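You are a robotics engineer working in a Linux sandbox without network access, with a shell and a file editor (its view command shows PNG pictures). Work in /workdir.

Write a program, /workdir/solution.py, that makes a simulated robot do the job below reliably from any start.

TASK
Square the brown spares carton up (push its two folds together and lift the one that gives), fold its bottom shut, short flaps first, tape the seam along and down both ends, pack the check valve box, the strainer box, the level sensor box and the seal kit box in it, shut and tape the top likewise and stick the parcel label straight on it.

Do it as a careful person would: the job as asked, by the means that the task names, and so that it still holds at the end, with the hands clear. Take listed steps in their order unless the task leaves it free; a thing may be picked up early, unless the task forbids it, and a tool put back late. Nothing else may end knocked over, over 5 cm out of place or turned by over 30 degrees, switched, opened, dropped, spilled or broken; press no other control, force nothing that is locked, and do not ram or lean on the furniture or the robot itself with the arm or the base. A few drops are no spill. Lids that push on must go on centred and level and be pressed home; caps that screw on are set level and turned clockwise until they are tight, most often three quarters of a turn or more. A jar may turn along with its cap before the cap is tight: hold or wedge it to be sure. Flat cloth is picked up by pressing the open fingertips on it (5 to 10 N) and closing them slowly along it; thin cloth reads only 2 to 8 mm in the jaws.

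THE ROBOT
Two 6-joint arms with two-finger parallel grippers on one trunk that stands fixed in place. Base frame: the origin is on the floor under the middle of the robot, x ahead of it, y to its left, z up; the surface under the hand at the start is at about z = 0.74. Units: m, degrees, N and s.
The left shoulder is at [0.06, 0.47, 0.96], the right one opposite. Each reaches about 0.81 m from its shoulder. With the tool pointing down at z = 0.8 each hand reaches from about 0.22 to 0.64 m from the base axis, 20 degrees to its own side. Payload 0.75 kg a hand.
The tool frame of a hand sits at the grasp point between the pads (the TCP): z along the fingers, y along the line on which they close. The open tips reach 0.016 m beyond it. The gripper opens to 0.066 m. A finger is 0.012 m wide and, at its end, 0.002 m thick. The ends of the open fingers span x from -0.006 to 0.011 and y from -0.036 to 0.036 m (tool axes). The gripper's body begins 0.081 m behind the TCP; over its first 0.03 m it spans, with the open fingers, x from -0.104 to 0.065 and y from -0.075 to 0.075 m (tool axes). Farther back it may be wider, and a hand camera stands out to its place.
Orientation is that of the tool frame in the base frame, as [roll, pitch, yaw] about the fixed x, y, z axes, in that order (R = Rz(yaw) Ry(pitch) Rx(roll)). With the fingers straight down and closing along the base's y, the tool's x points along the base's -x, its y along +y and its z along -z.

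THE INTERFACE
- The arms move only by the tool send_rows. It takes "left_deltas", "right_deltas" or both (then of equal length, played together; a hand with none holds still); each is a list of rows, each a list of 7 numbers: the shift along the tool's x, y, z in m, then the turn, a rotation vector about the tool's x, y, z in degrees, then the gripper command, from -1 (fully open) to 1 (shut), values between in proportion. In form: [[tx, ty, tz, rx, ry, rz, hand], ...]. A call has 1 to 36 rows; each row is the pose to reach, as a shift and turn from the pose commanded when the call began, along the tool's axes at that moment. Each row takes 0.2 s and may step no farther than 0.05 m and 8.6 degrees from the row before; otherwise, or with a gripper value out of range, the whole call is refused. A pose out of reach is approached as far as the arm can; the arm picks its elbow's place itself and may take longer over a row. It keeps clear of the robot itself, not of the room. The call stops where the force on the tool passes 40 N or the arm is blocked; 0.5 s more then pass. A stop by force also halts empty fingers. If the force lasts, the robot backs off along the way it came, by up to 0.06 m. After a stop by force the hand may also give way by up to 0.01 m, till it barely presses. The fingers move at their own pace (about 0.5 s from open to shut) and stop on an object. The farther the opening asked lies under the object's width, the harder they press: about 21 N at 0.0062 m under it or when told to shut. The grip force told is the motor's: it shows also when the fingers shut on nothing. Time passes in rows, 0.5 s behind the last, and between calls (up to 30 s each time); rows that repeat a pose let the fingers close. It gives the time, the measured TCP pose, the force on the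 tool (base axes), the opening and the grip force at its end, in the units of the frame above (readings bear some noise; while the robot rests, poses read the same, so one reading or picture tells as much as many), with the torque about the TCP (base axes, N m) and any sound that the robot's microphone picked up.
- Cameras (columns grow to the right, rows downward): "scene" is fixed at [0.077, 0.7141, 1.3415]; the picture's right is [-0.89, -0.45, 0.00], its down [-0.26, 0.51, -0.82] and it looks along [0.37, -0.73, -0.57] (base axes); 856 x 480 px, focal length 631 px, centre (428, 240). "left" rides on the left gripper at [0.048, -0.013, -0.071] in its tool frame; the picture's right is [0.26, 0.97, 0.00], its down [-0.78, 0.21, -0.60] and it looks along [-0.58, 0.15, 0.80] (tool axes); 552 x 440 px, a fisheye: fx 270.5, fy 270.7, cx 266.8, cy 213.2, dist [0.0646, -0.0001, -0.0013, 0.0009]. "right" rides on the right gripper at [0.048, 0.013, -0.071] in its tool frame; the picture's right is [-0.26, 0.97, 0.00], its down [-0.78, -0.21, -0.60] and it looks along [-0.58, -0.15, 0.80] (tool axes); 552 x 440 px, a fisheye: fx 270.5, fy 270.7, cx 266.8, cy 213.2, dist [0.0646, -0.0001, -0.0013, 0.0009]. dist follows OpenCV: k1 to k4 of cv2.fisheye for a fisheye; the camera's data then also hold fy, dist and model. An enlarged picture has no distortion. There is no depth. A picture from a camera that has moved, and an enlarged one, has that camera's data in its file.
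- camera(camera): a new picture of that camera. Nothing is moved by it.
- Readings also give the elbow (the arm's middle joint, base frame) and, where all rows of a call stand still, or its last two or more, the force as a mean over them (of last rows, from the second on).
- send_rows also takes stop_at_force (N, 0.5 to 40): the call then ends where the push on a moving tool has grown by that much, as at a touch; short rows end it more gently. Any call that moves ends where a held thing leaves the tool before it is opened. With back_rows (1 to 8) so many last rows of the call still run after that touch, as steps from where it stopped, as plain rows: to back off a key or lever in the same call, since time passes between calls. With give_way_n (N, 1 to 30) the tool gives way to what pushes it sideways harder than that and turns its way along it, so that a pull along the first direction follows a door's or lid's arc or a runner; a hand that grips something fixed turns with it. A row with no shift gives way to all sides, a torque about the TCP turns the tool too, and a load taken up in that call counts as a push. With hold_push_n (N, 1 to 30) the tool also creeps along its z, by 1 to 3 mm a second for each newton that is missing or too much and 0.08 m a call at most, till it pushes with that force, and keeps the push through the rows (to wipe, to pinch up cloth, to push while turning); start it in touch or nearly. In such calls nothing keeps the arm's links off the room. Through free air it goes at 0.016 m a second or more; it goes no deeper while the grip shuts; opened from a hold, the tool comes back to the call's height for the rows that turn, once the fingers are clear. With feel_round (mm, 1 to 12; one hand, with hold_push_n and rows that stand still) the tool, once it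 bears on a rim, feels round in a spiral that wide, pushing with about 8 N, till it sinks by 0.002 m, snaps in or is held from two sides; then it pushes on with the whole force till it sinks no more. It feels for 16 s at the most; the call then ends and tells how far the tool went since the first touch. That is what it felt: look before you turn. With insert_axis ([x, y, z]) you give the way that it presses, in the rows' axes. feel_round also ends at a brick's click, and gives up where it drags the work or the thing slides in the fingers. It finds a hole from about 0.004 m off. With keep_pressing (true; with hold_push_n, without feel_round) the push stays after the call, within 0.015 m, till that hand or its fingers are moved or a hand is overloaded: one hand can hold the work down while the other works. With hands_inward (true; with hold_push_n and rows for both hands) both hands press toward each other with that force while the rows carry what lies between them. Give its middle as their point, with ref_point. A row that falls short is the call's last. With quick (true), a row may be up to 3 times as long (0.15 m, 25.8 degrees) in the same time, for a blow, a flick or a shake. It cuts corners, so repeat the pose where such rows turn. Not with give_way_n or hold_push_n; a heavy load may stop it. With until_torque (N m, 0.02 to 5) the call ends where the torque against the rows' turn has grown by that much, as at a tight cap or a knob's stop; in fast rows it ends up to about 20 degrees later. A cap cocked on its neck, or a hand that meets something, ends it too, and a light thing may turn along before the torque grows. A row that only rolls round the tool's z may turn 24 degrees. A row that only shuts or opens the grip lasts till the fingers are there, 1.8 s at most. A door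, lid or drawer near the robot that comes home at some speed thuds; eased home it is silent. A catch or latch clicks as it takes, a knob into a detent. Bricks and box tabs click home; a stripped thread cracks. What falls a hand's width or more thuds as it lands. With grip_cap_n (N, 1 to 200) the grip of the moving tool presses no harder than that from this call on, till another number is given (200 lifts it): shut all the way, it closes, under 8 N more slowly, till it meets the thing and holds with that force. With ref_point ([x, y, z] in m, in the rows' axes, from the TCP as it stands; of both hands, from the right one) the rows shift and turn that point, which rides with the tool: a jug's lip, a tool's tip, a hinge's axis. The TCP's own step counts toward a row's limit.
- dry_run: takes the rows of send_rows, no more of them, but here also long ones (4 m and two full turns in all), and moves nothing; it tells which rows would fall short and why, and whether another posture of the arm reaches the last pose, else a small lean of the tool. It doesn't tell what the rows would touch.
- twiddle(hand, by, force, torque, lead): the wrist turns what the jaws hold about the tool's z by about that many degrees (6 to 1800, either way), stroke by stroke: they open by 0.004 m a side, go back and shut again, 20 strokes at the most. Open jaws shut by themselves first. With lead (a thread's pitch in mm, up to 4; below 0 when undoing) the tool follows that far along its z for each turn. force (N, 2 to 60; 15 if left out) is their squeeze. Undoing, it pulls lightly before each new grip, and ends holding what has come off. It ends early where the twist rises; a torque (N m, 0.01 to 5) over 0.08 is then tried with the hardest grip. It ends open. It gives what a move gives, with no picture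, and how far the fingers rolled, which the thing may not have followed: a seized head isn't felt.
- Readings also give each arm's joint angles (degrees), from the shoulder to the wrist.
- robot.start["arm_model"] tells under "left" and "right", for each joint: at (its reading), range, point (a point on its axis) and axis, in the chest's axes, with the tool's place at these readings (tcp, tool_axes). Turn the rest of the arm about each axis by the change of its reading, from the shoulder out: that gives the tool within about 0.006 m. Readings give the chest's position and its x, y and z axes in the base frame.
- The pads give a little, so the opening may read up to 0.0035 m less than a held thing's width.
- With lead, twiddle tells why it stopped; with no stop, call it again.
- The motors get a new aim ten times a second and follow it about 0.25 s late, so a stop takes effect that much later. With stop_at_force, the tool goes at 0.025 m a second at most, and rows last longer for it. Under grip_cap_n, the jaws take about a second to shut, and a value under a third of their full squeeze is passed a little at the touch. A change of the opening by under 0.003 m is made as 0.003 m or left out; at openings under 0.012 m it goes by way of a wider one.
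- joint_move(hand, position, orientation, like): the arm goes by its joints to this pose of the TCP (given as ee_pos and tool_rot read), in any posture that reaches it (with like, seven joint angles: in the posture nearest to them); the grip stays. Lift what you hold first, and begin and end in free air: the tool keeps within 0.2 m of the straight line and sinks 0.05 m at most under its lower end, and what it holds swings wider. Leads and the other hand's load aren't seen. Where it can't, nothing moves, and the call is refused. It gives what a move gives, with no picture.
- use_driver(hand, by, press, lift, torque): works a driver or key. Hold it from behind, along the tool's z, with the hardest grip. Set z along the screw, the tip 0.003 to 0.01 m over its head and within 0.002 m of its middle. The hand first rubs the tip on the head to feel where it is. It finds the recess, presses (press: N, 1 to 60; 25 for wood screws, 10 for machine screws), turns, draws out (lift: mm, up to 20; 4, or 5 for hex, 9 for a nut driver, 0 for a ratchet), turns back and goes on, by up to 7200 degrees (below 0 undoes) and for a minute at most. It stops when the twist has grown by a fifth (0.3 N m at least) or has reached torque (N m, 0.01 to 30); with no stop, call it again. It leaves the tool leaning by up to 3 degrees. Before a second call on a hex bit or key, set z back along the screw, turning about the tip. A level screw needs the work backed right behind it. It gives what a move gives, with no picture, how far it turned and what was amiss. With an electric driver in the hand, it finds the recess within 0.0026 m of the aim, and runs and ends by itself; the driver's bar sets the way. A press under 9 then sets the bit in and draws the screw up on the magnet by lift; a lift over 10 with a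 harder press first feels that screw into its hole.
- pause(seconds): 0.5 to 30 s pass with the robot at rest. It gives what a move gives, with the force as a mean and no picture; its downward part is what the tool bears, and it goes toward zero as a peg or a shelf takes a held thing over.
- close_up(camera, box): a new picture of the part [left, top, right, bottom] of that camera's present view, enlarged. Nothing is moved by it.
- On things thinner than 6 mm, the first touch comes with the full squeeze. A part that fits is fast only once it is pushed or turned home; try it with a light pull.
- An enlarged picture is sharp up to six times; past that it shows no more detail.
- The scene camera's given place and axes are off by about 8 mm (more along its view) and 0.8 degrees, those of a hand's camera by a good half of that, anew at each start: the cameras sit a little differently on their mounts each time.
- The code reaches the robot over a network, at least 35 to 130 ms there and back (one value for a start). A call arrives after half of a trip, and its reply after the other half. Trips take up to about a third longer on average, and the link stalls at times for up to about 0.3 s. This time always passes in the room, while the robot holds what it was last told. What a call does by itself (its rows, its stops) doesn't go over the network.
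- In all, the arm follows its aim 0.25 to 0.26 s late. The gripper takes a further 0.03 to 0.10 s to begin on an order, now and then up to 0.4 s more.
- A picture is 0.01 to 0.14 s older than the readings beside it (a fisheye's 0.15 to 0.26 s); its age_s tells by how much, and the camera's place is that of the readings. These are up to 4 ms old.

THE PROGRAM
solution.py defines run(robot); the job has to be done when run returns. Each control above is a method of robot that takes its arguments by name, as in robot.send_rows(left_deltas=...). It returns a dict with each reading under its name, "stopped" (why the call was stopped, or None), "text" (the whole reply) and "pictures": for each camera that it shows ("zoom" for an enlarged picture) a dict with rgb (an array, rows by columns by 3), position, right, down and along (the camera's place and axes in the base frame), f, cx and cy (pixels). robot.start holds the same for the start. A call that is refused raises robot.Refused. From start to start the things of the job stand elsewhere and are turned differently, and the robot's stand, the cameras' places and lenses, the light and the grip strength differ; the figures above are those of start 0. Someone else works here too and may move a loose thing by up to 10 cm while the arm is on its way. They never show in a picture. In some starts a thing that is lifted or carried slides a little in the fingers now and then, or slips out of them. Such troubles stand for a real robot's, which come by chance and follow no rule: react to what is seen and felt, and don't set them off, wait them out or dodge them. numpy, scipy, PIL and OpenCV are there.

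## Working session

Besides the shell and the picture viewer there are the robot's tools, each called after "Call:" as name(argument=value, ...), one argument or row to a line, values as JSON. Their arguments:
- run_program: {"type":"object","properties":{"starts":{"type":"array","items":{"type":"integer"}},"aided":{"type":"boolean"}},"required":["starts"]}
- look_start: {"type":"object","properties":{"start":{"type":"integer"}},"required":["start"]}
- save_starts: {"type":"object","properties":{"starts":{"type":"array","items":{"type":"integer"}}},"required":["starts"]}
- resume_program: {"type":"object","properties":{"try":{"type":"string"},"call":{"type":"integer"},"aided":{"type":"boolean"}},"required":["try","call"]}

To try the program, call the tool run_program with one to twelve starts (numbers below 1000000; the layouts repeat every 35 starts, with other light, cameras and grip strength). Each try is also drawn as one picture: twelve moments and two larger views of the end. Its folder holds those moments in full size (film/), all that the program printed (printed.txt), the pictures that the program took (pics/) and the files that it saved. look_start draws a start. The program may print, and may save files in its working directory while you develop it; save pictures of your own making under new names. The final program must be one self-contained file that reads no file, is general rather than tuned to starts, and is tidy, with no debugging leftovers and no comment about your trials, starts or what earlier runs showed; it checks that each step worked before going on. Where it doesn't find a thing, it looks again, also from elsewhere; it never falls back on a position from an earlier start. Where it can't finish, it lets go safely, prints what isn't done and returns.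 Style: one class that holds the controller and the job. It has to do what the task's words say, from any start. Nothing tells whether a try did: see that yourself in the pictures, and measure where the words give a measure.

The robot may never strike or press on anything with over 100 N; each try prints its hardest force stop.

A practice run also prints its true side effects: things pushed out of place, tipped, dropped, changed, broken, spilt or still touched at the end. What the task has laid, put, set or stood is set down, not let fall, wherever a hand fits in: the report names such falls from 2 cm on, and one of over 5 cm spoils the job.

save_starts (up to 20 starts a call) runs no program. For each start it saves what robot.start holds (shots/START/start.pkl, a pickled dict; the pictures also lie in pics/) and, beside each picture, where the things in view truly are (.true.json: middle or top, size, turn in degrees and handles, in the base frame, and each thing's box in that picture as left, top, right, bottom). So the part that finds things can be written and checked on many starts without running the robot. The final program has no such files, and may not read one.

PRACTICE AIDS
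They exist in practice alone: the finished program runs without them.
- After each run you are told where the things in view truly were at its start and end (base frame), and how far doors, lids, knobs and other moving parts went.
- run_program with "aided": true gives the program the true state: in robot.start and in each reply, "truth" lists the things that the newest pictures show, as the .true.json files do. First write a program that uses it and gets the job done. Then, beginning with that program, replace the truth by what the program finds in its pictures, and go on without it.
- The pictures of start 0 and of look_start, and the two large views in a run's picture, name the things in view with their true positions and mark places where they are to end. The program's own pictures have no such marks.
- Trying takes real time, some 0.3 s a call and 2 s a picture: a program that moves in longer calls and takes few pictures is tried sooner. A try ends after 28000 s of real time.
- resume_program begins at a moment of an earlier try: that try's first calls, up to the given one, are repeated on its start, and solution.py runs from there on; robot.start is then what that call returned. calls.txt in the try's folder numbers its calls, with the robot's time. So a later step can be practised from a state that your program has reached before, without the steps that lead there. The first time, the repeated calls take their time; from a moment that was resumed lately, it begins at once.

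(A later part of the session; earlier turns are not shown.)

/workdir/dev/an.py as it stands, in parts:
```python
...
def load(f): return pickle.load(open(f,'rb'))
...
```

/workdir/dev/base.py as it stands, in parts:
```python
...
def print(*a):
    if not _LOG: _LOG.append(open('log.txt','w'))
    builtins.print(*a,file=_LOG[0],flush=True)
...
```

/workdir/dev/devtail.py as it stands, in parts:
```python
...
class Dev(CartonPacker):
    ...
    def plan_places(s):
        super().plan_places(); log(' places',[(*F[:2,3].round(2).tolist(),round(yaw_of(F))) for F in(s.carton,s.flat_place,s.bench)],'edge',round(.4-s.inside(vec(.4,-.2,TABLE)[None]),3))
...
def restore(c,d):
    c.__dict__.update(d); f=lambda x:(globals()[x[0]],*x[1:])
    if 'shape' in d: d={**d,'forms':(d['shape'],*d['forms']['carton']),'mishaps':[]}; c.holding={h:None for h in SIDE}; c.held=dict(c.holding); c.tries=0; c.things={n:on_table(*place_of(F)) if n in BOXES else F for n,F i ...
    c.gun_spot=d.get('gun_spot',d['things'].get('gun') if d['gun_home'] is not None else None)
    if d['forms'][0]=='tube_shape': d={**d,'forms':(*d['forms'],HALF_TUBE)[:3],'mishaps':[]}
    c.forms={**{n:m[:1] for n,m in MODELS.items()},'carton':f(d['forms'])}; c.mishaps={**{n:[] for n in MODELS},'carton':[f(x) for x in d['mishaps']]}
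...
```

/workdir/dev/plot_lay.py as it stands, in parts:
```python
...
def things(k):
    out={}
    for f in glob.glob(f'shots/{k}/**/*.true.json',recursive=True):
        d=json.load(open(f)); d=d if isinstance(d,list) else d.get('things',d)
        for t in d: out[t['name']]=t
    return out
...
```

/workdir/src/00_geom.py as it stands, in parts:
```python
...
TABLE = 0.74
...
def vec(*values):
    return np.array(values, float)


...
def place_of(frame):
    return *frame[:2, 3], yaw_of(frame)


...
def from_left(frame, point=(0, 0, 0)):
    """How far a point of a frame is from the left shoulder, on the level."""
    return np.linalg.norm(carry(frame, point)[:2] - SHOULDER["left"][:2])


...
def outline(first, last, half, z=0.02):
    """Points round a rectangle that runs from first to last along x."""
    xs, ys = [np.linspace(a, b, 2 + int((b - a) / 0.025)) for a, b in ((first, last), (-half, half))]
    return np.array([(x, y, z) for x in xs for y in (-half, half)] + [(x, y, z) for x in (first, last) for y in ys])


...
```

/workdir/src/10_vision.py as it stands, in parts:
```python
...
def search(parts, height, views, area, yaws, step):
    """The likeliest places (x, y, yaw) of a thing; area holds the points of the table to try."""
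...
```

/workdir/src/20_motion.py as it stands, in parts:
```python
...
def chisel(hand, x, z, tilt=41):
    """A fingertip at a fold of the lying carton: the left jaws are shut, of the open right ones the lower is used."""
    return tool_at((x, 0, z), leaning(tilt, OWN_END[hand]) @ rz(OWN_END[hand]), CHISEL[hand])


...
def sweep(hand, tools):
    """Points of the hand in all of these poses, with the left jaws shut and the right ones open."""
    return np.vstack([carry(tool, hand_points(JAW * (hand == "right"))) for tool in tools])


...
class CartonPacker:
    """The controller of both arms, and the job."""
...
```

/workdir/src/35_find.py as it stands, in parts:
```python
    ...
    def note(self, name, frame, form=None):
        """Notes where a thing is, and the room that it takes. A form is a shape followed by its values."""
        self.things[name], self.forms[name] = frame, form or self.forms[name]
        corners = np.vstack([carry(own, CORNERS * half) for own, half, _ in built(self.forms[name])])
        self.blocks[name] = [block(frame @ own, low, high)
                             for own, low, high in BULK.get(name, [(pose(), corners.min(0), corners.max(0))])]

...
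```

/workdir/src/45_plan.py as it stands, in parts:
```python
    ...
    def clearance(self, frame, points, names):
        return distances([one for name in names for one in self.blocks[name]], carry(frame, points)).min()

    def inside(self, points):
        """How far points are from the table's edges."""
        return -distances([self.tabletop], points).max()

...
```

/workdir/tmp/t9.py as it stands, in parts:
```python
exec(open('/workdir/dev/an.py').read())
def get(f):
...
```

Call:
run_program(
  starts=[198],
  aided=true,
)

```text
start 198: the program ran to its end; ended at 299 s after 150 calls; force stops 0; side effects: none; picture: runs/076_start198/film.png
truly, at the start (base frame, m): brown spares carton middle [0.405, -0.04, 0.742], turned -64.0 degrees; check valve box middle [0.358, 0.155, 0.757], turned -171.0 degrees; brown spares carton inside top [0.367, -0.059, 0.818], turned -64.0 degrees; strainer box middle [0.351, 0.339, 0.76], turned 135.0 degrees; level sensor box middle [0.503, 0.153, 0.755], turned 116.0 degrees; seal kit box middle [0.496, 0.264, 0.754], turned -13.0 degrees; parcel label middle [0.639, 0.232, 0.815], turned -75.0 degrees; brown spares carton left bottom flap middle [0.315, -0.046, 0.748], turned to 0.0 degrees (shut 90.0, open 0.0); brown spares carton front bottom flap middle [0.327, -0.079, 0.742], turned to 0.0 degrees (shut 90.0, open 0.0); brown spares carton left wall middle [0.389, -0.009, 0.748], turned to 2.0 degrees (shut 90.0, open 0.0); brown spares carton back bottom flap middle [0.394, -0.213, 0.751], turned to 0.0 degrees (shut 90.0, open 0.0); brown spares carton left top flap middle [0.463, 0.028, 0.748], turned to 0.0 degrees (shut 90.0, open 0.0); brown spares carton back wall middle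 [0.471, -0.175, 0.751], turned to 178.0 degrees (shut 90.0, open 0.0); brown spares carton front top flap middle [0.482, -0.002, 0.742], turned to 0.0 degrees (shut 90.0, open 0.0); brown spares carton right bottom flap middle [0.413, -0.243, 0.744], turned to -0.0 degrees (shut 90.0, open 0.0); brown spares carton back top flap middle [0.549, -0.136, 0.751], turned to 0.0 degrees (shut 90.0, open 0.0)
truly, at the end (base frame, m): brown spares carton middle [0.377, -0.125, 0.746], turned -86.0 degrees; check valve box middle [0.52, 0.46, 0.757], turned -141.0 degrees; brown spares carton inside top [0.336, -0.13, 0.822], turned -86.0 degrees; level sensor box middle [0.503, 0.153, 0.755], turned 116.0 degrees; seal kit box middle [0.496, 0.264, 0.754], turned -13.0 degrees; parcel label middle [0.639, 0.232, 0.815], turned -75.0 degrees; brown spares carton left bottom flap middle [0.293, -0.096, 0.753], turned to 0.0 degrees (shut 90.0, open 0.0); brown spares carton left wall middle [0.375, -0.09, 0.753], turned to 2.0 degrees (shut 90.0, open 0.0); brown spares carton back bottom flap middle [0.302, -0.281, 0.749], turned to 0.0 degrees (shut 90.0, open 0.0); brown spares carton front bottom flap middle [0.291, -0.131, 0.746], turned to 0.1 degrees (shut 90.0, open 0.0); brown spares carton back wall middle [0.388, -0.275, 0.749], turned to 178.0 degrees (shut 90.0, open 0.0); brown spares carton left top flap middle [0.457, -0.084, 0.753], turned to 0.0 degrees (shut 90.0, open 0.0); brown spares carton right wall middle [0.39, -0.31, 0.742], turned to 2.0 degrees (shut 90.0, open 0.0); brown spares carton front top flap middle [0.464, -0.119, 0.746], turned to 0.0 degrees (shut 90.0, open 0.0); brown spares carton back top flap middle [0.474, -0.269, 0.749],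 turned to 0.4 degrees (shut 90.0, open 0.0); blue tape gun middle [0.485, -0.449, 0.769], turned 29.0 degrees
truly, parts that move: brown spares carton left bottom flap turns from 90 (shut) to 0 (open) degrees: 0 at the start, 0 to 0 on the way, 0 at the end; brown spares carton front bottom flap turns from 90 (shut) to 0 (open) degrees: 0 at the start, 0 to 0.1 on the way, 0.1 at the end; brown spares carton left wall turns from 90 (shut) to 0 (open) degrees: 2 at the start, 2 to 2 on the way, 2 at the end; brown spares carton back bottom flap turns from 90 (shut) to 0 (open) degrees: 0 at the start, 0 to 0 on the way, 0 at the end; brown spares carton left top flap turns from 90 (shut) to 0 (open) degrees: 0 at the start, 0 to 0 on the way, 0 at the end; brown spares carton back wall turns from 90 (shut) to 0 (open) degrees: 178 at the start, 178 to 178 on the way, 178 at the end; brown spares carton front top flap turns from 90 (shut) to 0 (open) degrees: 0 at the start, 0 to 0 on the way, 0 at the end; brown spares carton right bottom flap turns from 90 (shut) to 0 (open) degrees: -0 at the start, -0 to -0 on the way, 0 at the end
```

```bash
cd /workdir; cat runs/076_start198/log.txt | cut -c1-170; cat runs/076_start198/printed.txt
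```

```text
 [10] carto sur 37/5/26 err -12,32,-8,3
 [52] leafl sur 59/11/6
 [52] label sur 70/0/3 err 1,-1,2,1
 [52] gun sur 73/26/20 err 5,3,2,1
 [52] check sur 73/16/14 err -1,-2,1,1
 [52] strai sur 33/33/57 err 0,-1,0,-0
 [52] level sur 65/21/16 err 0,-2,0,0
 [52] seal  sur 28/5/4 err 0,1,1,-0
== survey tries 1 call 52 t 110 wall 100
 places [(0.41, -0.04, 117), (0.38, -0.12, 93), (0.34, -0.05, 93)] edge 0.275
 [54] check clo 74 mv 1,-0,-0 err -0,-2,1,0
 [56] check con 73 mv -0,0,-0 err -0,-2,0,0
 lag take_b 2
 lag releas 3
 [69] carto clo 74 mv 0,-2,-0 err 0,-5,-2,0
 [78] carto clo 76 mv 4,-4,1 err 3,-6,-1,-1
  <80> square_u29 le 0,-2,2 re 0,1,-0 C -3,6,3 y1 t0 w2 B./0/0/0 T././0/0  
  <84> square_u32 le 1,3,3 re -0,-0,4 C -2,7,3 y1 t0 w2 B./0/0/0 T././0/0  
  <86> square_u34 le 0,2,-5 re 0,-2,-1 C -3,6,7 y1 t2 w2 B././0/0 T./0/0/0  
  <88> square_u38 le 2,2,-0 re -1,-2,1 C -3,6,7 y1 t2 w2 B././0/0 T./0/0/0  
  <90> square_u39 le 4,-1,-1 re -2,-0,-1 C -1,5,7 y-0 t2 w2 B./0/0/0 T./0/0/0  
  <92> square_u38 le -3,3,-0 re 0,1,-1 C -3,7,7 y1 t2 w2 B./0/0/0 T././0/-0  
  <94> square_u39 le 3,-0,-1 re -2,0,-1 C -3,7,7 y1 t2 w2 B./0/0/0 T./0/0/-0  
  <96> square_u46 le 2,-0,-1 re 0,3,-2 C -1,3,7 y-0 t2 w2 B0/./0/0 T0/./0/-0  
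  <98> square_u50 le 2,-0,-0 re -1,2,-0 C -2,3,7 y-0 t2 w2 B0/0/0/. T0/0/0/.  
  <100> square_u51 le 2,-1,-1 re -0,2,-1 C -2,3,7 y-0 t2 w2 B0/0/0/. T0/0/0/.  
  <102> square_u52 le 1,-0,-1 re -0,1,-0 C -2,3,7 y-0 t2 w2 B0/0/0/. T0/0/0/.  
  <104> square_u54 le -0,2,-4 re 1,0,1 C -2,3,7 y-0 t2 w2 B0/0/0/. T0/0/0/.  
  <106> square_u57 le 1,2,-4 re -1,1,1 C -2,3,7 y-0 t2 w2 B0/0/0/. T0/0/0/.  
  <109> square_u59 le 2,3,-3 re 0,-1,-0 C -2,3,7 y-0 t2 w2 B0/0/0/. T0/0/0/.  
  <111> square_u60 le 2,3,-3 re -2,-0,-2 C -2,3,7 y-0 t2 w2 B0/0/0/. T0/0/0/.  
 [115] carto ins 21/40/76 mv 0,-1,0 err 3,-4,7,1 form [-2] w2 B0/0/0/0 T0/0/0/.
 places [(0.38, -0.12, 95), (0.38, -0.12, 93), (0.34, -0.05, 93)] edge 0.275
 [119] carto clo 60 mv -2,0,-2 err 1,-4,5,-1
  <121> square_u29 le 0,-0,1 re -0,-0,1 C -1,4,1 y1 t2 w2 B./0/0/0 T./0/0/.  
  <123> square_u32 le 1,2,-2 re 0,2,-0 C -1,4,1 y1 t2 w2 B./0/0/0 T./0/0/.  
  <125> square_u34 le -1,-1,-2 re -2,1,-1 C -1,4,1 y1 t2 w2 B./0/0/0 T./0/0/.  
  <127> square_u38 le 2,0,-1 re -0,-0,1 C -1,4,1 y1 t2 w2 B./0/0/0 T./0/0/.  
  <129> square_u39 le 2,-0,-1 re 0,-1,0 C -1,3,-0 y1 t2 w2 B./0/0/0 T./0/0/.  
  <131> square_u46 le 2,-1,-1 re 0,2,-2 C -2,3,1 y1 t2 w2 B0/0/0/0 T0/./0/.  
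  <133> square_u50 le 1,-0,-1 re -1,2,-1 C -3,3,1 y1 t2 w2 B0/0/0/. T0/0/0/.  
  <135> square_u51 le 1,-0,-1 re -0,1,1 C -3,3,1 y1 t2 w2 B0/0/0/. T0/0/0/.  
  <137> square_u52 le 1,-1,-1 re -1,0,0 C -3,3,1 y1 t2 w2 B0/0/0/. T0/0/0/.  
  <139> square_u54 le 1,1,-4 re 0,0,1 C -3,3,1 y1 t2 w2 B0/0/0/. T0/0/0/.  
  <141> square_u57 le 1,1,-2 re -0,0,2 C -3,3,1 y1 t2 w2 B0/0/0/. T0/0/0/.  
  <144> square_u59 le 0,1,0 re 0,-0,-1 C -3,3,1 y1 t2 w2 B0/0/0/. T0/0/0/.  
  <146> square_u60 le 0,1,0 re -2,-0,-2 C -3,3,1 y1 t2 w2 B0/0/0/. T0/0/0/.  
 [150] carto ins 22/38/76 mv -0,0,2 err 3,-3,7,1 form [-2] w2 B0/0/0/0 T0/0/0/.
FAILED square RuntimeError('gave up') []
== failed tries 2 call 150 t 299 wall 282
```

```bash
cd /workdir; ./pm 076_start198 3 0.8 80 84 86 90 111 78 115 113 119; python3 - <<'E'
import json,glob
for f in glob.glob('shots/23/pics/*.true.json')[:3]:
    d=json.load(open(f)); L=d if isinstance(d,list) else d.get('things',d)
    for t in L:
        if 'gun' in t['name']: print(f,t)
E
grep -h "gun" runs/0[67]*_start*/log.txt | grep -E "sur" | head -3; grep -n "def gun_shape" -A22 src/10_vision.py src/00_geom.py | cut -c1-170; grep -n "GUN_OUTLINE =" -A3 src/*.py
```

```text
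 [40] gun sur 70/25/22 err -4,3,-0,-0
 [40] gun sur 67/21/22 err -10,-4,-2,-0
 [41] gun sur 69/31/21 err 6,-1,-1,0
src/10_vision.py:314:def gun_shape(up=1):
src/10_vision.py-315-    hub = pose((0.037, 0.0095 * up, 0))
src/10_vision.py-316-    return [part("handle", (-153, -9.5, -16), (-34, 9.5, 16), pose((0, -0.017 * up, 0))),
src/10_vision.py-317-            *disc("tape", 52.5, -24, 24, hub), *disc("blue", 37, 24, 24.5, hub)]
src/10_vision.py-318-
src/10_vision.py-319-
src/10_vision.py-320-def upturned_gun_shape():
src/10_vision.py-321-    """On this side a plate covers most of the roll."""
src/10_vision.py-322-    nose = pose((0.072, -0.024, 0), rz(41))
src/10_vision.py-323-    plate = [part("steel", (0, 0, 23), (length, width, 26), nose) for length, width in ((110, 10), (86, 23), (60, 40))]
src/10_vision.py-324-    return placed(pose(UP * -0.002, ry(-4)), [*gun_shape(-1), part("steel", (-37, -23, 23), (72, 38, 26)), *plate])
src/10_vision.py-325-
src/10_vision.py-326-
src/10_vision.py-327-def label_shape():
src/10_vision.py-328-    return [part("white", (-57, -38, 0), (57, 38, 0.2))]
src/10_vision.py-329-
src/10_vision.py-330-
src/10_vision.py-331-def feeder_shape():
src/10_vision.py-332-    """In the frame of the label on it."""
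src/10_vision.py-333-    return label_shape() + [part("dark", (-84, -59, -75), (22, 59, -2.5))]
src/10_vision.py-334-
src/10_vision.py-335-
src/10_vision.py-336-def leaflet_shape():
src/00_geom.py:43:GUN_OUTLINE = np.array([(x, y, z) for z in (-0.027, 0.025) for x, y in (
src/00_geom.py-44-    (-0.154, -0.017), (-0.016, 0.01), (0, 0.047), (0.037, 0.063), (0.09, 0.03), (0.154, -0.05), (0.135, -0.063))])
src/00_geom.py-45-
src/00_geom.py-46-# The boxes in packing order, and where each goes in the carton.
```

View /workdir/tmp/m.png

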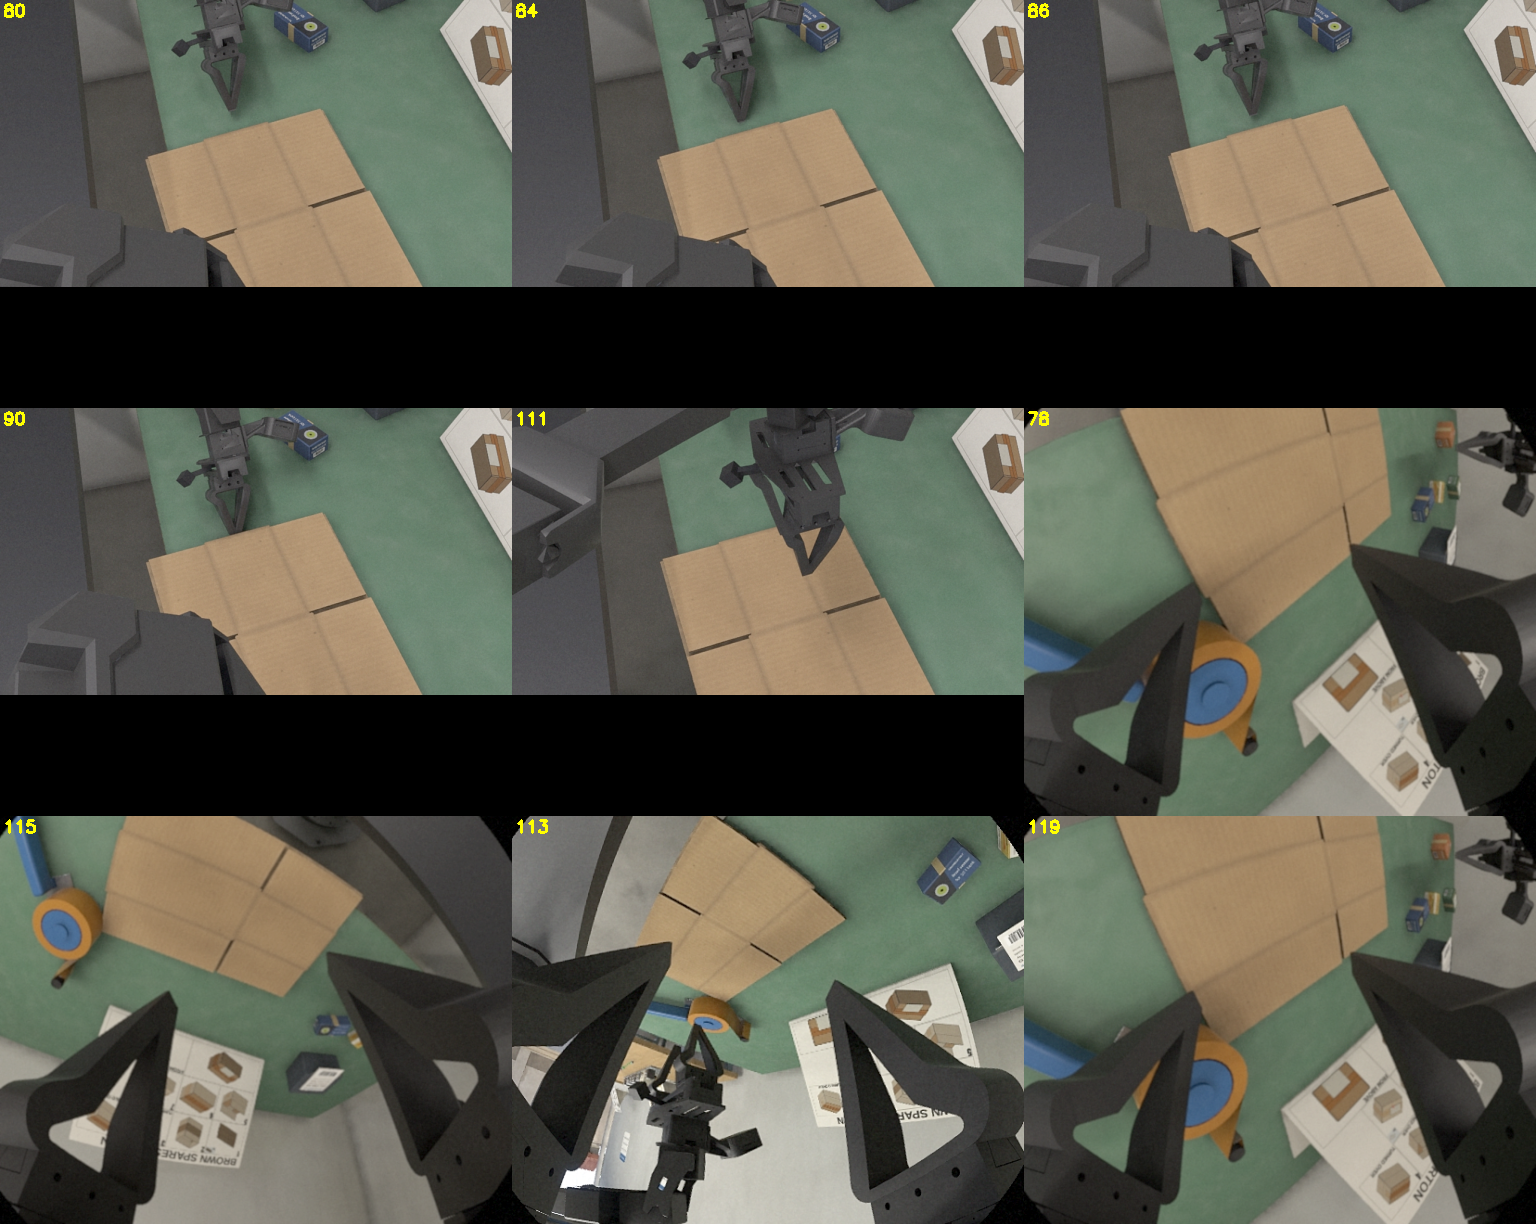

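```bash
cd /workdir; cat dev/an.py; cat mockall; cat src/30_look.py | head -150
```

```text
import sys,os,glob
sys.path.insert(0,'/workdir'); os.chdir('/workdir')
exec(''.join(open(f).read() for f in sorted(glob.glob('src/*.py')) if '99_' not in f)+open('dev/devtail.py').read()+open('dev/consts.py').read())
from tools_montage import montage
cv2.imwrite('tmp/m.png',np.zeros((8,8,3),np.uint8))
def load(f): return pickle.load(open(f,'rb'))
exec(open('pm').read().split("if __name__")[0].split('\n',2)[2])
def state(f):
    d,name,views=load(f); c=Dev.__new__(Dev); restore(c,d); F=files(f.split('/')[-2]); out=[]
    for v in views:
        v=dict(v); v['rgb']=cv2.imread(F[v['n']])[...,::-1]; v['tints']=tints_of(v['rgb'])-c.table_tint[v['hand']]; out.append(c.posed(v))
    return c,name,out
def truth(views):
    T={}
    for v in views: T.update(v['T'])
    return T
#!/bin/bash
# ./mockall "0 2 4" "8 11"
cd /workdir; export OMP_NUM_THREADS=1; ./mk dev/z1.py
timeout 550 python3 dev/mock.py $1 > tmp/o1.txt & M=1 timeout 550 python3 dev/mock.py $2 > tmp/o2.txt; wait
cat tmp/o1.txt tmp/o2.txt | cut -c1-220; cat tmp/mock/log.txt tmp/mock1/log.txt | tr '\n' ' ' | sed 's/START/\n/g; s/  */ /g' | cut -c1-500
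    # ---- looking

    def look(self, hand):
        """A picture of a hand's camera, with what is needed to relate it to the room."""
        picture = self.call("camera", camera=hand)["pictures"][hand]
        tints, q = tints_of(picture["rgb"]), self.read_joints(hand)
        if hand not in self.table_tint:
            green = (tints[..., 0] < 0.05) & (tints[..., 1] - tints[..., 0] > 0.25)
            self.table_tint[hand] = np.median(tints[green], axis=0)
        return self.posed({
            "hand": hand, "q": q, "torques": weight_torques(hand, q, self.load[hand]), "opening": self.opening(hand),
            "other": self.body(OTHER[hand], self.joints(OTHER[hand]))[0], "tints": tints - self.table_tint[hand],
            "focal": vec(picture["f"], picture["fy"]), "centre": vec(picture["cx"], picture["cy"]),
            "bend": [*picture["dist"][::-1], 1]})

    def camera_at(self, view, errors):
        """The camera's pose in the tool frame and in the room."""
        mount = self.mount[view["hand"]] @ nudge(errors[12:])
        return {**view, "mount": mount,
                "pose": forward(view["hand"], view["q"] + errors[:6] + errors[6:12] * view["torques"]) @ mount}

    def posed(self, view):
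        """The view as the calibration now places it, with the robot's own fingers and other arm blanked out."""
        view = self.camera_at(view, self.errors[view["hand"]])
        own, hidden = {**view, "pose": view["mount"]}, np.zeros(view["tints"].shape[:2], np.uint8)
        base = hand_points(0).reshape(2, -1, 3)[1, 2:10] + (0, view["opening"] / 2, 0)
        ahead = carry(inv(view["pose"]), view["other"])[:, 2] > 0.02
        shapes = [project(view, view["other"][ahead])] if ahead.any() else []
        for side in (-1, 1):
            shapes += [project(own, np.vstack([finger_outline(view["opening"], side), base[4:] * (1, side, 1)])),
                       project(own, base * (1, side, 1))]
        for shape in shapes:
            cv2.fillConvexPoly(hidden, cv2.convexHull(shape.astype(np.int32)), 1)
        rows, columns = np.indices(hidden.shape)
        rim = np.hypot(columns - view["centre"][0], rows - view["centre"][1]) > 305
        hidden = cv2.dilate(hidden, np.ones((7, 7))) | rim
        view["shown"] = np.where(hidden[..., None], np.float32(np.nan), view["tints"])
        return view

    def calibrate(self, views, flat=None):
        """Finds the arms' errors from the fingers in the pictures, and from the flat carton (x, y, yaw) if given."""
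        change = np.zeros(2 * len(ERRORS) + 3)
        change[:-3] = np.concatenate([(self.errors[hand] - ERRORS) / LEEWAY for hand in SIDE])

        def unpack(change):
            errors = dict(zip(SIDE, ERRORS + change[:-3].reshape(2, -1) * LEEWAY))
            return errors, flat and on_table(*flat + change[-3:] * (0.05, 0.05, 10))

        for reach in (40, 20, 10, 4, 3) if flat else (25, 10, 4):
            frame = unpack(change)[1]
            fingers = [match_fingers(view, min(reach, 4) if flat else reach) for view in views]
            matches = [flat and match_edges(placed(frame, flat_shape()), view, reach) for view in views]

            def misses(change):
                errors, frame = unpack(change)
                parts, found = flat and placed(frame, flat_shape()), []
                for view, (points, pixels, across), match in zip(views, fingers, matches):
                    view = self.camera_at(view, errors[view["hand"]])
                    found.append(((project({**view, "pose": view["mount"]}, points) - pixels) * across).sum(1) / 2)
                    found += [edge_misses(parts, view, match)] if flat else []
                return np.concatenate(found)

            change = solve(misses, change, max(1, reach / 5))[0]
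            self.errors, frame = unpack(change)
            views[:] = [self.posed(view) for view in views]
        return frame
```

```bash
cd /workdir; cat src/35_find.py; ls runs | tail -60 | tr '\n' ' '
```

```text
    def sighting(self, hand, target, distance, axes):
        """The tool pose from which the hand's camera sees a point over the fingertips."""
        return tool_at(target, axes, self.mount[hand][:3, 3] + unit((-0.36, 0, 0.93)) * distance)

    def look_at(self, hand, target, distance, toward=None, tilts=(10, 25, 40)):
        toward = heading(SHOULDER[hand] - target) if toward is None else toward
        views = [(far, tilt, swing) for far in (1, 1.25) for tilt in tilts for swing in (0, -25, 25)]
        ways = [[self.sighting(hand, target, distance * far, leaning(tilt, toward + swing, "under"))]
                for far, tilt, swing in views]
        costs = [far + abs(tilt - tilts[0]) / 60 + abs(swing) / 80 for far, tilt, swing in views]
        self.approach(hand, *ways, gap=JAW, costs=costs, without=())
        return self.look(hand)

    def overview(self, hands):
        """Pictures of the table from high up."""
        views = []
        for hand in hands:
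            for x in (0.3, 0.49):
                self.approach(hand, [pose((x, 0.28 * SIDE[hand] - 0.08, 1.08), leaning(0, 180, "under"))], gap=JAW)
                views.append(self.look(hand))
        return views

    def varied_views(self, hand, target, count=6):
        """Pictures of a point from postures that differ as much as can be."""
        tools = [self.sighting(hand, target, distance, leaning(tilt, toward) @ rz(roll))
                 for tilt, distance in ((10, 0.36), (25, 0.25), (35, 0.45), (45, 0.33), (60, 0.27), (60, 0.45))
                 for toward in range(0, 360, 30) for roll in range(0, 360, 60)]
        options = np.array([q for tool in tools if tool[0, 3] > 0.22 for q, in postures(hand, [tool])
                            if abs(q[3]) < 110 and q[0] > -5 and q[2] < 135 and strain(q[None]) < 0.1
                            and self.room(hand, q).min() > 0.02])
        chosen, weights, views = [self.goal[hand]], vec(1, 2, 2, 0.5, 1, 0.4), []
        for _ in range(count):
            chosen.append(options[cdist(options * weights, chosen * weights).min(1).argmax()])
        del chosen[0]
        while chosen:
            self.travel(hand, chosen.pop(np.abs(chosen - self.goal[hand]).max(1).argmin()))
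            views.append(self.look(hand))
        return views

    # ---- finding things

    @property
    def carton(self):
        return self.things["carton"]

    def note(self, name, frame, form=None):
        """Notes where a thing is, and the room that it takes. A form is a shape followed by its values."""
        self.things[name], self.forms[name] = frame, form or self.forms[name]
        corners = np.vstack([carry(own, CORNERS * half) for own, half, _ in built(self.forms[name])])
        self.blocks[name] = [block(frame @ own, low, high)
                             for own, low, high in BULK.get(name, [(pose(), corners.min(0), corners.max(0))])]

    def expect_carton(self, frame, form, mishaps=()):
        """Notes how the carton should be after a step, and the other forms that it may have taken."""
        self.note("carton", frame, form)
        self.mishaps["carton"] = list(mishaps)

    def judge(self, name, guess, form, views):
        """Fits a thing to the pictures from a guess (x, y, yaw). Gives how well they agree, its frame and its form."""
        (shape, *values), (_, height, step) = form, MODELS[name]

        def parts(x, y, yaw, rise, *values):
            return placed(on_table(x, y, yaw, height + rise), shape(*values))

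        nearest = min(np.linalg.norm(view["pose"][:3, 3] - on_table(*guess, height)[:3, 3]) for view in views)
        reaches = [reach for reach in (24, 12, 6) if reach < 6 or reach * nearest < 400 * step] + [4, 3]
        leeway = (step, step, 8, 0.003, *FORM_LEEWAY.get(shape, ()))
        values, met, _ = fit(parts, (*guess, 0, *values), leeway, views, reaches)
        return (met * cover(skin(parts(*values), step / 2), pose(), views)[0],
                on_table(*values[:3], height + values[3]), (shape, *values[4:]))

    def recognise(self, name, views, anywhere=False, least=None):
        """Searches pictures for a thing, near its last place or anywhere. Notes it and tells if it was found."""
        (_, height, step), last = MODELS[name], self.things.get(name)
        area, yaws = grid((0.2, -0.85), (0.9, 0.65), step), np.arange(0, 360, 15.0)
        if last is not None and not anywhere:
            area = area[np.linalg.norm(area[:, :2] - last[:2, 3], axis=1) < 0.13]
        if name in ("carton", "leaflet"):
            yaws = np.arange(-45, 46, 7.5) + (90 * (name == "carton") if last is None else yaw_of(last))
        others, level = self.obstacles((name, *BOXES, "gun", "table", "unknown")), area + UP * (TABLE + 0.005)
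        area = area[(distances([self.tabletop], level)[0] < 0) & (distances(others, level).min(0) > 0.008)]
        fits = [(0, 0, None, None)]
        for searching in (True,) if last is None else (False, True):
            for form in dict.fromkeys([self.forms[name], *self.mishaps[name]]):
                if max(one[0] for one in fits) < 1.6 * LEAST_MATCH[name]:
                    guesses = search(built(form), height, views, area, yaws, step) if searching else [place_of(last)]
                    for match, frame, fitted in (self.judge(name, guess, form, views) for guess in guesses):
                        surprise = last is not None and (apart(last, frame) > 0.03 or form != self.forms[name])
                        fits.append((match, match * (0.8 if surprise else 1), frame, fitted))
        fits = [one[1:] for one in fits if one[0] > (least or LEAST_MATCH[name])]
        if fits:
            self.note(name, *max(fits, key=lambda one: one[0])[1:])
        return bool(fits)

    def inspect(self, name, *hands):
        """Finds a thing from places that show it well. If it is gone, looks closely at what is most like it."""
        for distance, lost in ((1, name not in self.things), (1.4, False), (1, True)):
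            if lost and not self.recognise(name, self.overview(hands), anywhere=True, least=0.06):
                break
            corners = np.vstack([carry(inv(frame), CORNERS * half) for frame, half in self.blocks[name]])
            radius = np.linalg.norm(corners - corners.mean(0), axis=1).max()
            views = [self.look_at(hand, corners.mean(0), distance * (0.17 + radius)) for hand in hands]
            if self.recognise(name, views):
                return views
        raise Trouble(f"the {name} is nowhere to be seen")

    def confirm(self, name, hand):
        """A last look at a thing from close by."""
        expected, seen = self.things[name], self.recognise(name, [self.look(hand)])
        if apart(expected, self.things[name]) > 0.015 or not (seen or self.tries):
            raise Trouble(f"the {name} is no longer where it was")

    def close_in(self, name, hands, approach):
        """Approaches a thing and looks at it again. If it is not found where expected, inspects it and begins anew."""
        for _ in range(4):
            expected, form, result = self.things[name], self.forms[name], approach()
            if self.recognise(name, [self.look(hand) for hand in hands]) and apart(expected, self.things[name]) < 0.018:
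                return result
            self.note(name, expected, form)
            self.inspect(name, *(SIDE if name == "carton" else hands))
            if apart(expected, self.things[name]) < 0.012:
                return approach()
        raise Trouble(f"the {name} does not stay in its place")

    def outline_table(self, views):
        cells = grid((0.1, -1), (1.1, 0.8), 0.008) + UP * TABLE
        green = np.array([likeness(tints_at(view, project(view, cells[None]))[0], 0) for view in views])
        cells = cells[np.nansum(green, 0) > 0.5 * np.isfinite(green).sum(0) + 0.3]
        middle, size, yaw = cv2.minAreaRect(np.float32(cells[:, :2]))
        self.tabletop = block(on_table(*middle, yaw), (*-vec(*size) / 2, -1), (*vec(*size) / 2, 1))

    def survey(self):
        """Calibrates both arms on the flat carton, and finds the table's outline and all that lies on it."""
        self.blocks["unknown"] = [block(pose(), (0, -1, 0), (1, 1, TABLE + 0.08)),
                                  block(pose(), (0.62, -1, 0), (1, 1, 1.05))]
        for _ in range(3):
            views = self.overview(SIDE)
            self.calibrate(views)
            self.outline_table(views)
            if not self.recognise("carton", views, anywhere=True, least=0.2):
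                continue
            for hand in SIDE:
                self.park(OTHER[hand])
                views += self.varied_views(hand, carry(self.carton, (-0.075, 0, 0)))
            self.note("carton", self.calibrate(views, place_of(self.carton)))
            if self.judge("carton", place_of(self.carton), (flat_shape,), views)[0] > 0.65:
                break
        else:
            raise Trouble("the flat carton is not seen well enough to calibrate the arms")
        self.park("right")
        self.outline_table(views)
        for name in list(MODELS)[1:]:
            if not (self.recognise(name, views[:4], True) or self.recognise(name, views, True)):
                self.inspect(name, "left" if name in (*BOXES, "label") else "right")
        del self.blocks["unknown"]
064_start68 065_start40 066_start53 066_start62 066_start67 066_start68 067_start102 067_start53 067_start62 067_start67 067_start68 067_start69 067_start70 067_start83 067_start85 067_start88 067_start89 067_start92 068_start102 069_start105 069_start106 069_start107 069_start108 069_start112 069_start116 069_start121 069_start123 069_start126 069_start132 069_start136 069_start138 070_start123 071_start144 071_start145 071_start146 071_start148 071_start149 071_start150 071_start151 071_start154 071_start156 071_start158 071_start160 071_start173 072_start158 073_start156 074_start156 075_start187 075_start188 075_start190 075_start192 075_start193 075_start194 075_start197 075_start198 075_start199 075_start200 075_start201 075_start203 076_start198 
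```

```bash
cd /workdir; export OMP_NUM_THREADS=1; cat > tmp/p1.py <<'E'
exec(open('/workdir/dev/an.py').read())
import re
best={}
for f in sorted(glob.glob('runs/0[4-7]*_start*/state_survey.pkl')):
    best[int(re.search(r'start(\d+)',f).group(1))%35]=f
print(sorted(best), 'missing',[i for i in range(35) if i not in best])
sheet=outline(-0.26,0.11,0.125,0.01)
for L in sorted(best):
    try:
        c=Dev.__new__(Dev); restore(c,load(best[L])); 
        for n in ('gun','label','leaflet'): c.note(n,c.things[n])
        CartonPacker.plan_places(c)
    except Exception as e: print(L,'err',repr(e)[:60]); continue
    F=c.flat_place; edge=.4-c.inside(vec(.4,-.2,TABLE)[None])
    sq=np.vstack([sweep("right",[chisel("right",x,0) for x in(-.25,-.28)])])
    print(L,best[L][5:17],np.round(place_of(F),3),'sheet gun/label/leaf',[round(1000*c.clearance(F,sheet,(n,))) for n in('gun','label','leaflet')],'hand gun',round(1000*c.clearance(F,sq,('gun',))),'edge',round(edge,3),'gun',np.round(place_of(c.things['gun']),2),'reachL',round(from_left(F,(.11,0,0)),3))
E
timeout 500 python3 tmp/p1.py; grep -n "BULK" -A6 src/10_vision.py | head -30
```

```text
[0, 1, 2, 3, 4, 5, 6, 7, 8, 9, 10, 11, 13, 14, 15, 16, 18, 19, 20, 21, 22, 23, 27, 31, 32, 33, 34] missing [12, 17, 24, 25, 26, 28, 29, 30]
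0 069_start105 [ 0.33  -0.095 93.   ] sheet gun/label/leaf [48, 92, 158] hand gun 20 edge 0.179 gun [ 0.44 -0.49 31.93] reachL 0.526
1 069_start106 [  0.36   -0.065 100.   ] sheet gun/label/leaf [19, 124, 171] hand gun -9 edge 0.268 gun [ 0.5  -0.39  4.17] reachL 0.511
2 069_start107 [ 0.36  -0.065 93.   ] sheet gun/label/leaf [88, 119, 189] hand gun 20 edge 0.268 gun [ 0.46 -0.48 12.31] reachL 0.517
3 069_start108 [ 0.33 -0.05 93.  ] sheet gun/label/leaf [15, 185, 297] hand gun -1 edge 0.261 gun [ 0.49 -0.38 23.34] reachL 0.488
4 071_start144 [ 0.36 -0.08 93.  ] sheet gun/label/leaf [94, 145, 182] hand gun 21 edge 0.267 gun [ 0.46 -0.5   9.71] reachL 0.529
5 071_start145 [ 0.345 -0.065 86.   ] sheet gun/label/leaf [60, 199, 228] hand gun 20 edge 0.22 gun [ 0.47 -0.46 16.78] reachL 0.516
6 071_start146 [ 0.33 -0.08 86.  ] sheet gun/label/leaf [51, 180, 200] hand gun 20 edge 0.228 gun [ 0.51 -0.44 13.18] reachL 0.521
7 069_start112 [ 0.375 -0.08  93.   ] sheet gun/label/leaf [125, 79, 207] hand gun 18 edge 0.269 gun [  0.53  -0.52 -11.64] reachL 0.538
8 071_start148 [ 0.36  -0.095 93.   ] sheet gun/label/leaf [135, 66, 203] hand gun 59 edge 0.22 gun [ 0.46 -0.59 27.91] reachL 0.542
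9 071_start149 [ 0.36  -0.095 86.   ] sheet gun/label/leaf [68, 114, 228] hand gun 19 edge 0.22 gun [ 0.42 -0.51 13.1 ] reachL 0.549
10 071_start150 [ 0.375 -0.095 93.   ] sheet gun/label/leaf [125, 76, 207] hand gun 41 edge 0.22 gun [ 0.49 -0.54  7.18] reachL 0.55
11 071_start151 [ 0.375 -0.095 93.   ] sheet gun/label/leaf [82, 118, 186] hand gun 22 edge 0.263 gun [ 0.52 -0.5  12.92] reachL 0.55
13 067_start83/ [ 0.375 -0.095 93.   ] sheet gun/label/leaf [178, 89, 152] hand gun 98 edge 0.265 gun [ 0.49 -0.63 26.16] reachL 0.55
14 071_start154 [ 0.375 -0.095 93.   ] sheet gun/label/leaf [172, 31, 183] hand gun 71 edge 0.228 gun [ 0.5  -0.59 12.65] reachL 0.55
15 067_start85/ [ 0.375 -0.095 93.   ] sheet gun/label/leaf [79, 75, 238] hand gun 28 edge 0.276 gun [ 0.51 -0.51 25.94] reachL 0.55
16 071_start156 [ 0.36  -0.095 93.   ] sheet gun/label/leaf [99, 62, 247] hand gun 22 edge 0.22 gun [ 0.45 -0.52  7.95] reachL 0.542
18 071_start158 [ 0.3 -0.2 93. ] sheet gun/label/leaf [41, 83, 280] hand gun 0 edge 0.22 gun [ 0.5  -0.53  8.53] reachL 0.607
19 067_start89/ [ 0.405 -0.11  93.   ] sheet gun/label/leaf [85, 115, 244] hand gun 19 edge 0.324 gun [ 0.53 -0.52 10.34] reachL 0.58
20 071_start160 [ 0.36  -0.065 93.   ] sheet gun/label/leaf [54, 113, 236] hand gun -4 edge 0.27 gun [ 0.47 -0.44  4.08] reachL 0.517
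21 069_start126 [ 0.33 -0.05 93.  ] sheet gun/label/leaf [88, 93, 221] hand gun 18 edge 0.217 gun [ 0.43 -0.46 10.34] reachL 0.488
22 067_start92/ [ 0.405 -0.11  93.   ] sheet gun/label/leaf [76, 97, 303] hand gun 39 edge 0.324 gun [ 0.61 -0.49 27.7 ] reachL 0.58
23 076_start198 [ 0.375 -0.125 93.   ] sheet gun/label/leaf [-8, 215, 187] hand gun -3 edge 0.275 gun [ 0.48 -0.35 11.18] reachL 0.575
27 069_start132 [ 0.315 -0.095 93.   ] sheet gun/label/leaf [61, 63, 274] hand gun 29 edge 0.215 gun [ 0.51 -0.46 29.09] reachL 0.519
31 069_start136 [ 0.36  -0.095 93.   ] sheet gun/label/leaf [141, 32, 191] hand gun 24 edge 0.22 gun [ 0.43 -0.57 10.25] reachL 0.542
32 067_start67/ [  0.36  -0.11 100.  ] sheet gun/label/leaf [142, 51, 214] hand gun 16 edge 0.265 gun [ 0.48 -0.57 12.31] reachL 0.549
33 071_start173 [  0.315  -0.095 100.   ] sheet gun/label/leaf [135, 53, 246] hand gun 22 edge 0.22 gun [  0.49  -0.55 -13.46] reachL 0.514
34 067_start69/ [ 0.36  -0.065 93.   ] sheet gun/label/leaf [68, 137, 122] hand gun -4 edge 0.268 gun [ 0.47 -0.45 -5.87] reachL 0.517
351:BULK = {"gun": [(pose(), (-0.016, -0.063, -0.029), (0.154, 0.063, 0.029)),
352-                (pose(), (-0.154, -0.028, -0.017), (-0.016, 0.028, 0.017))],
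353-        "label": [(pose(), (-0.084, -0.059, -0.075), (0.022, 0.059, 0)),
354-                  (pose(), (0, -0.038, -0.05), (0.057, 0.038, 0.002))],
355-        "leaflet": [(pose(matrix=ry(-63)), (0, -0.215, -0.05), (0.3, 0.215, 0.002))]}
```

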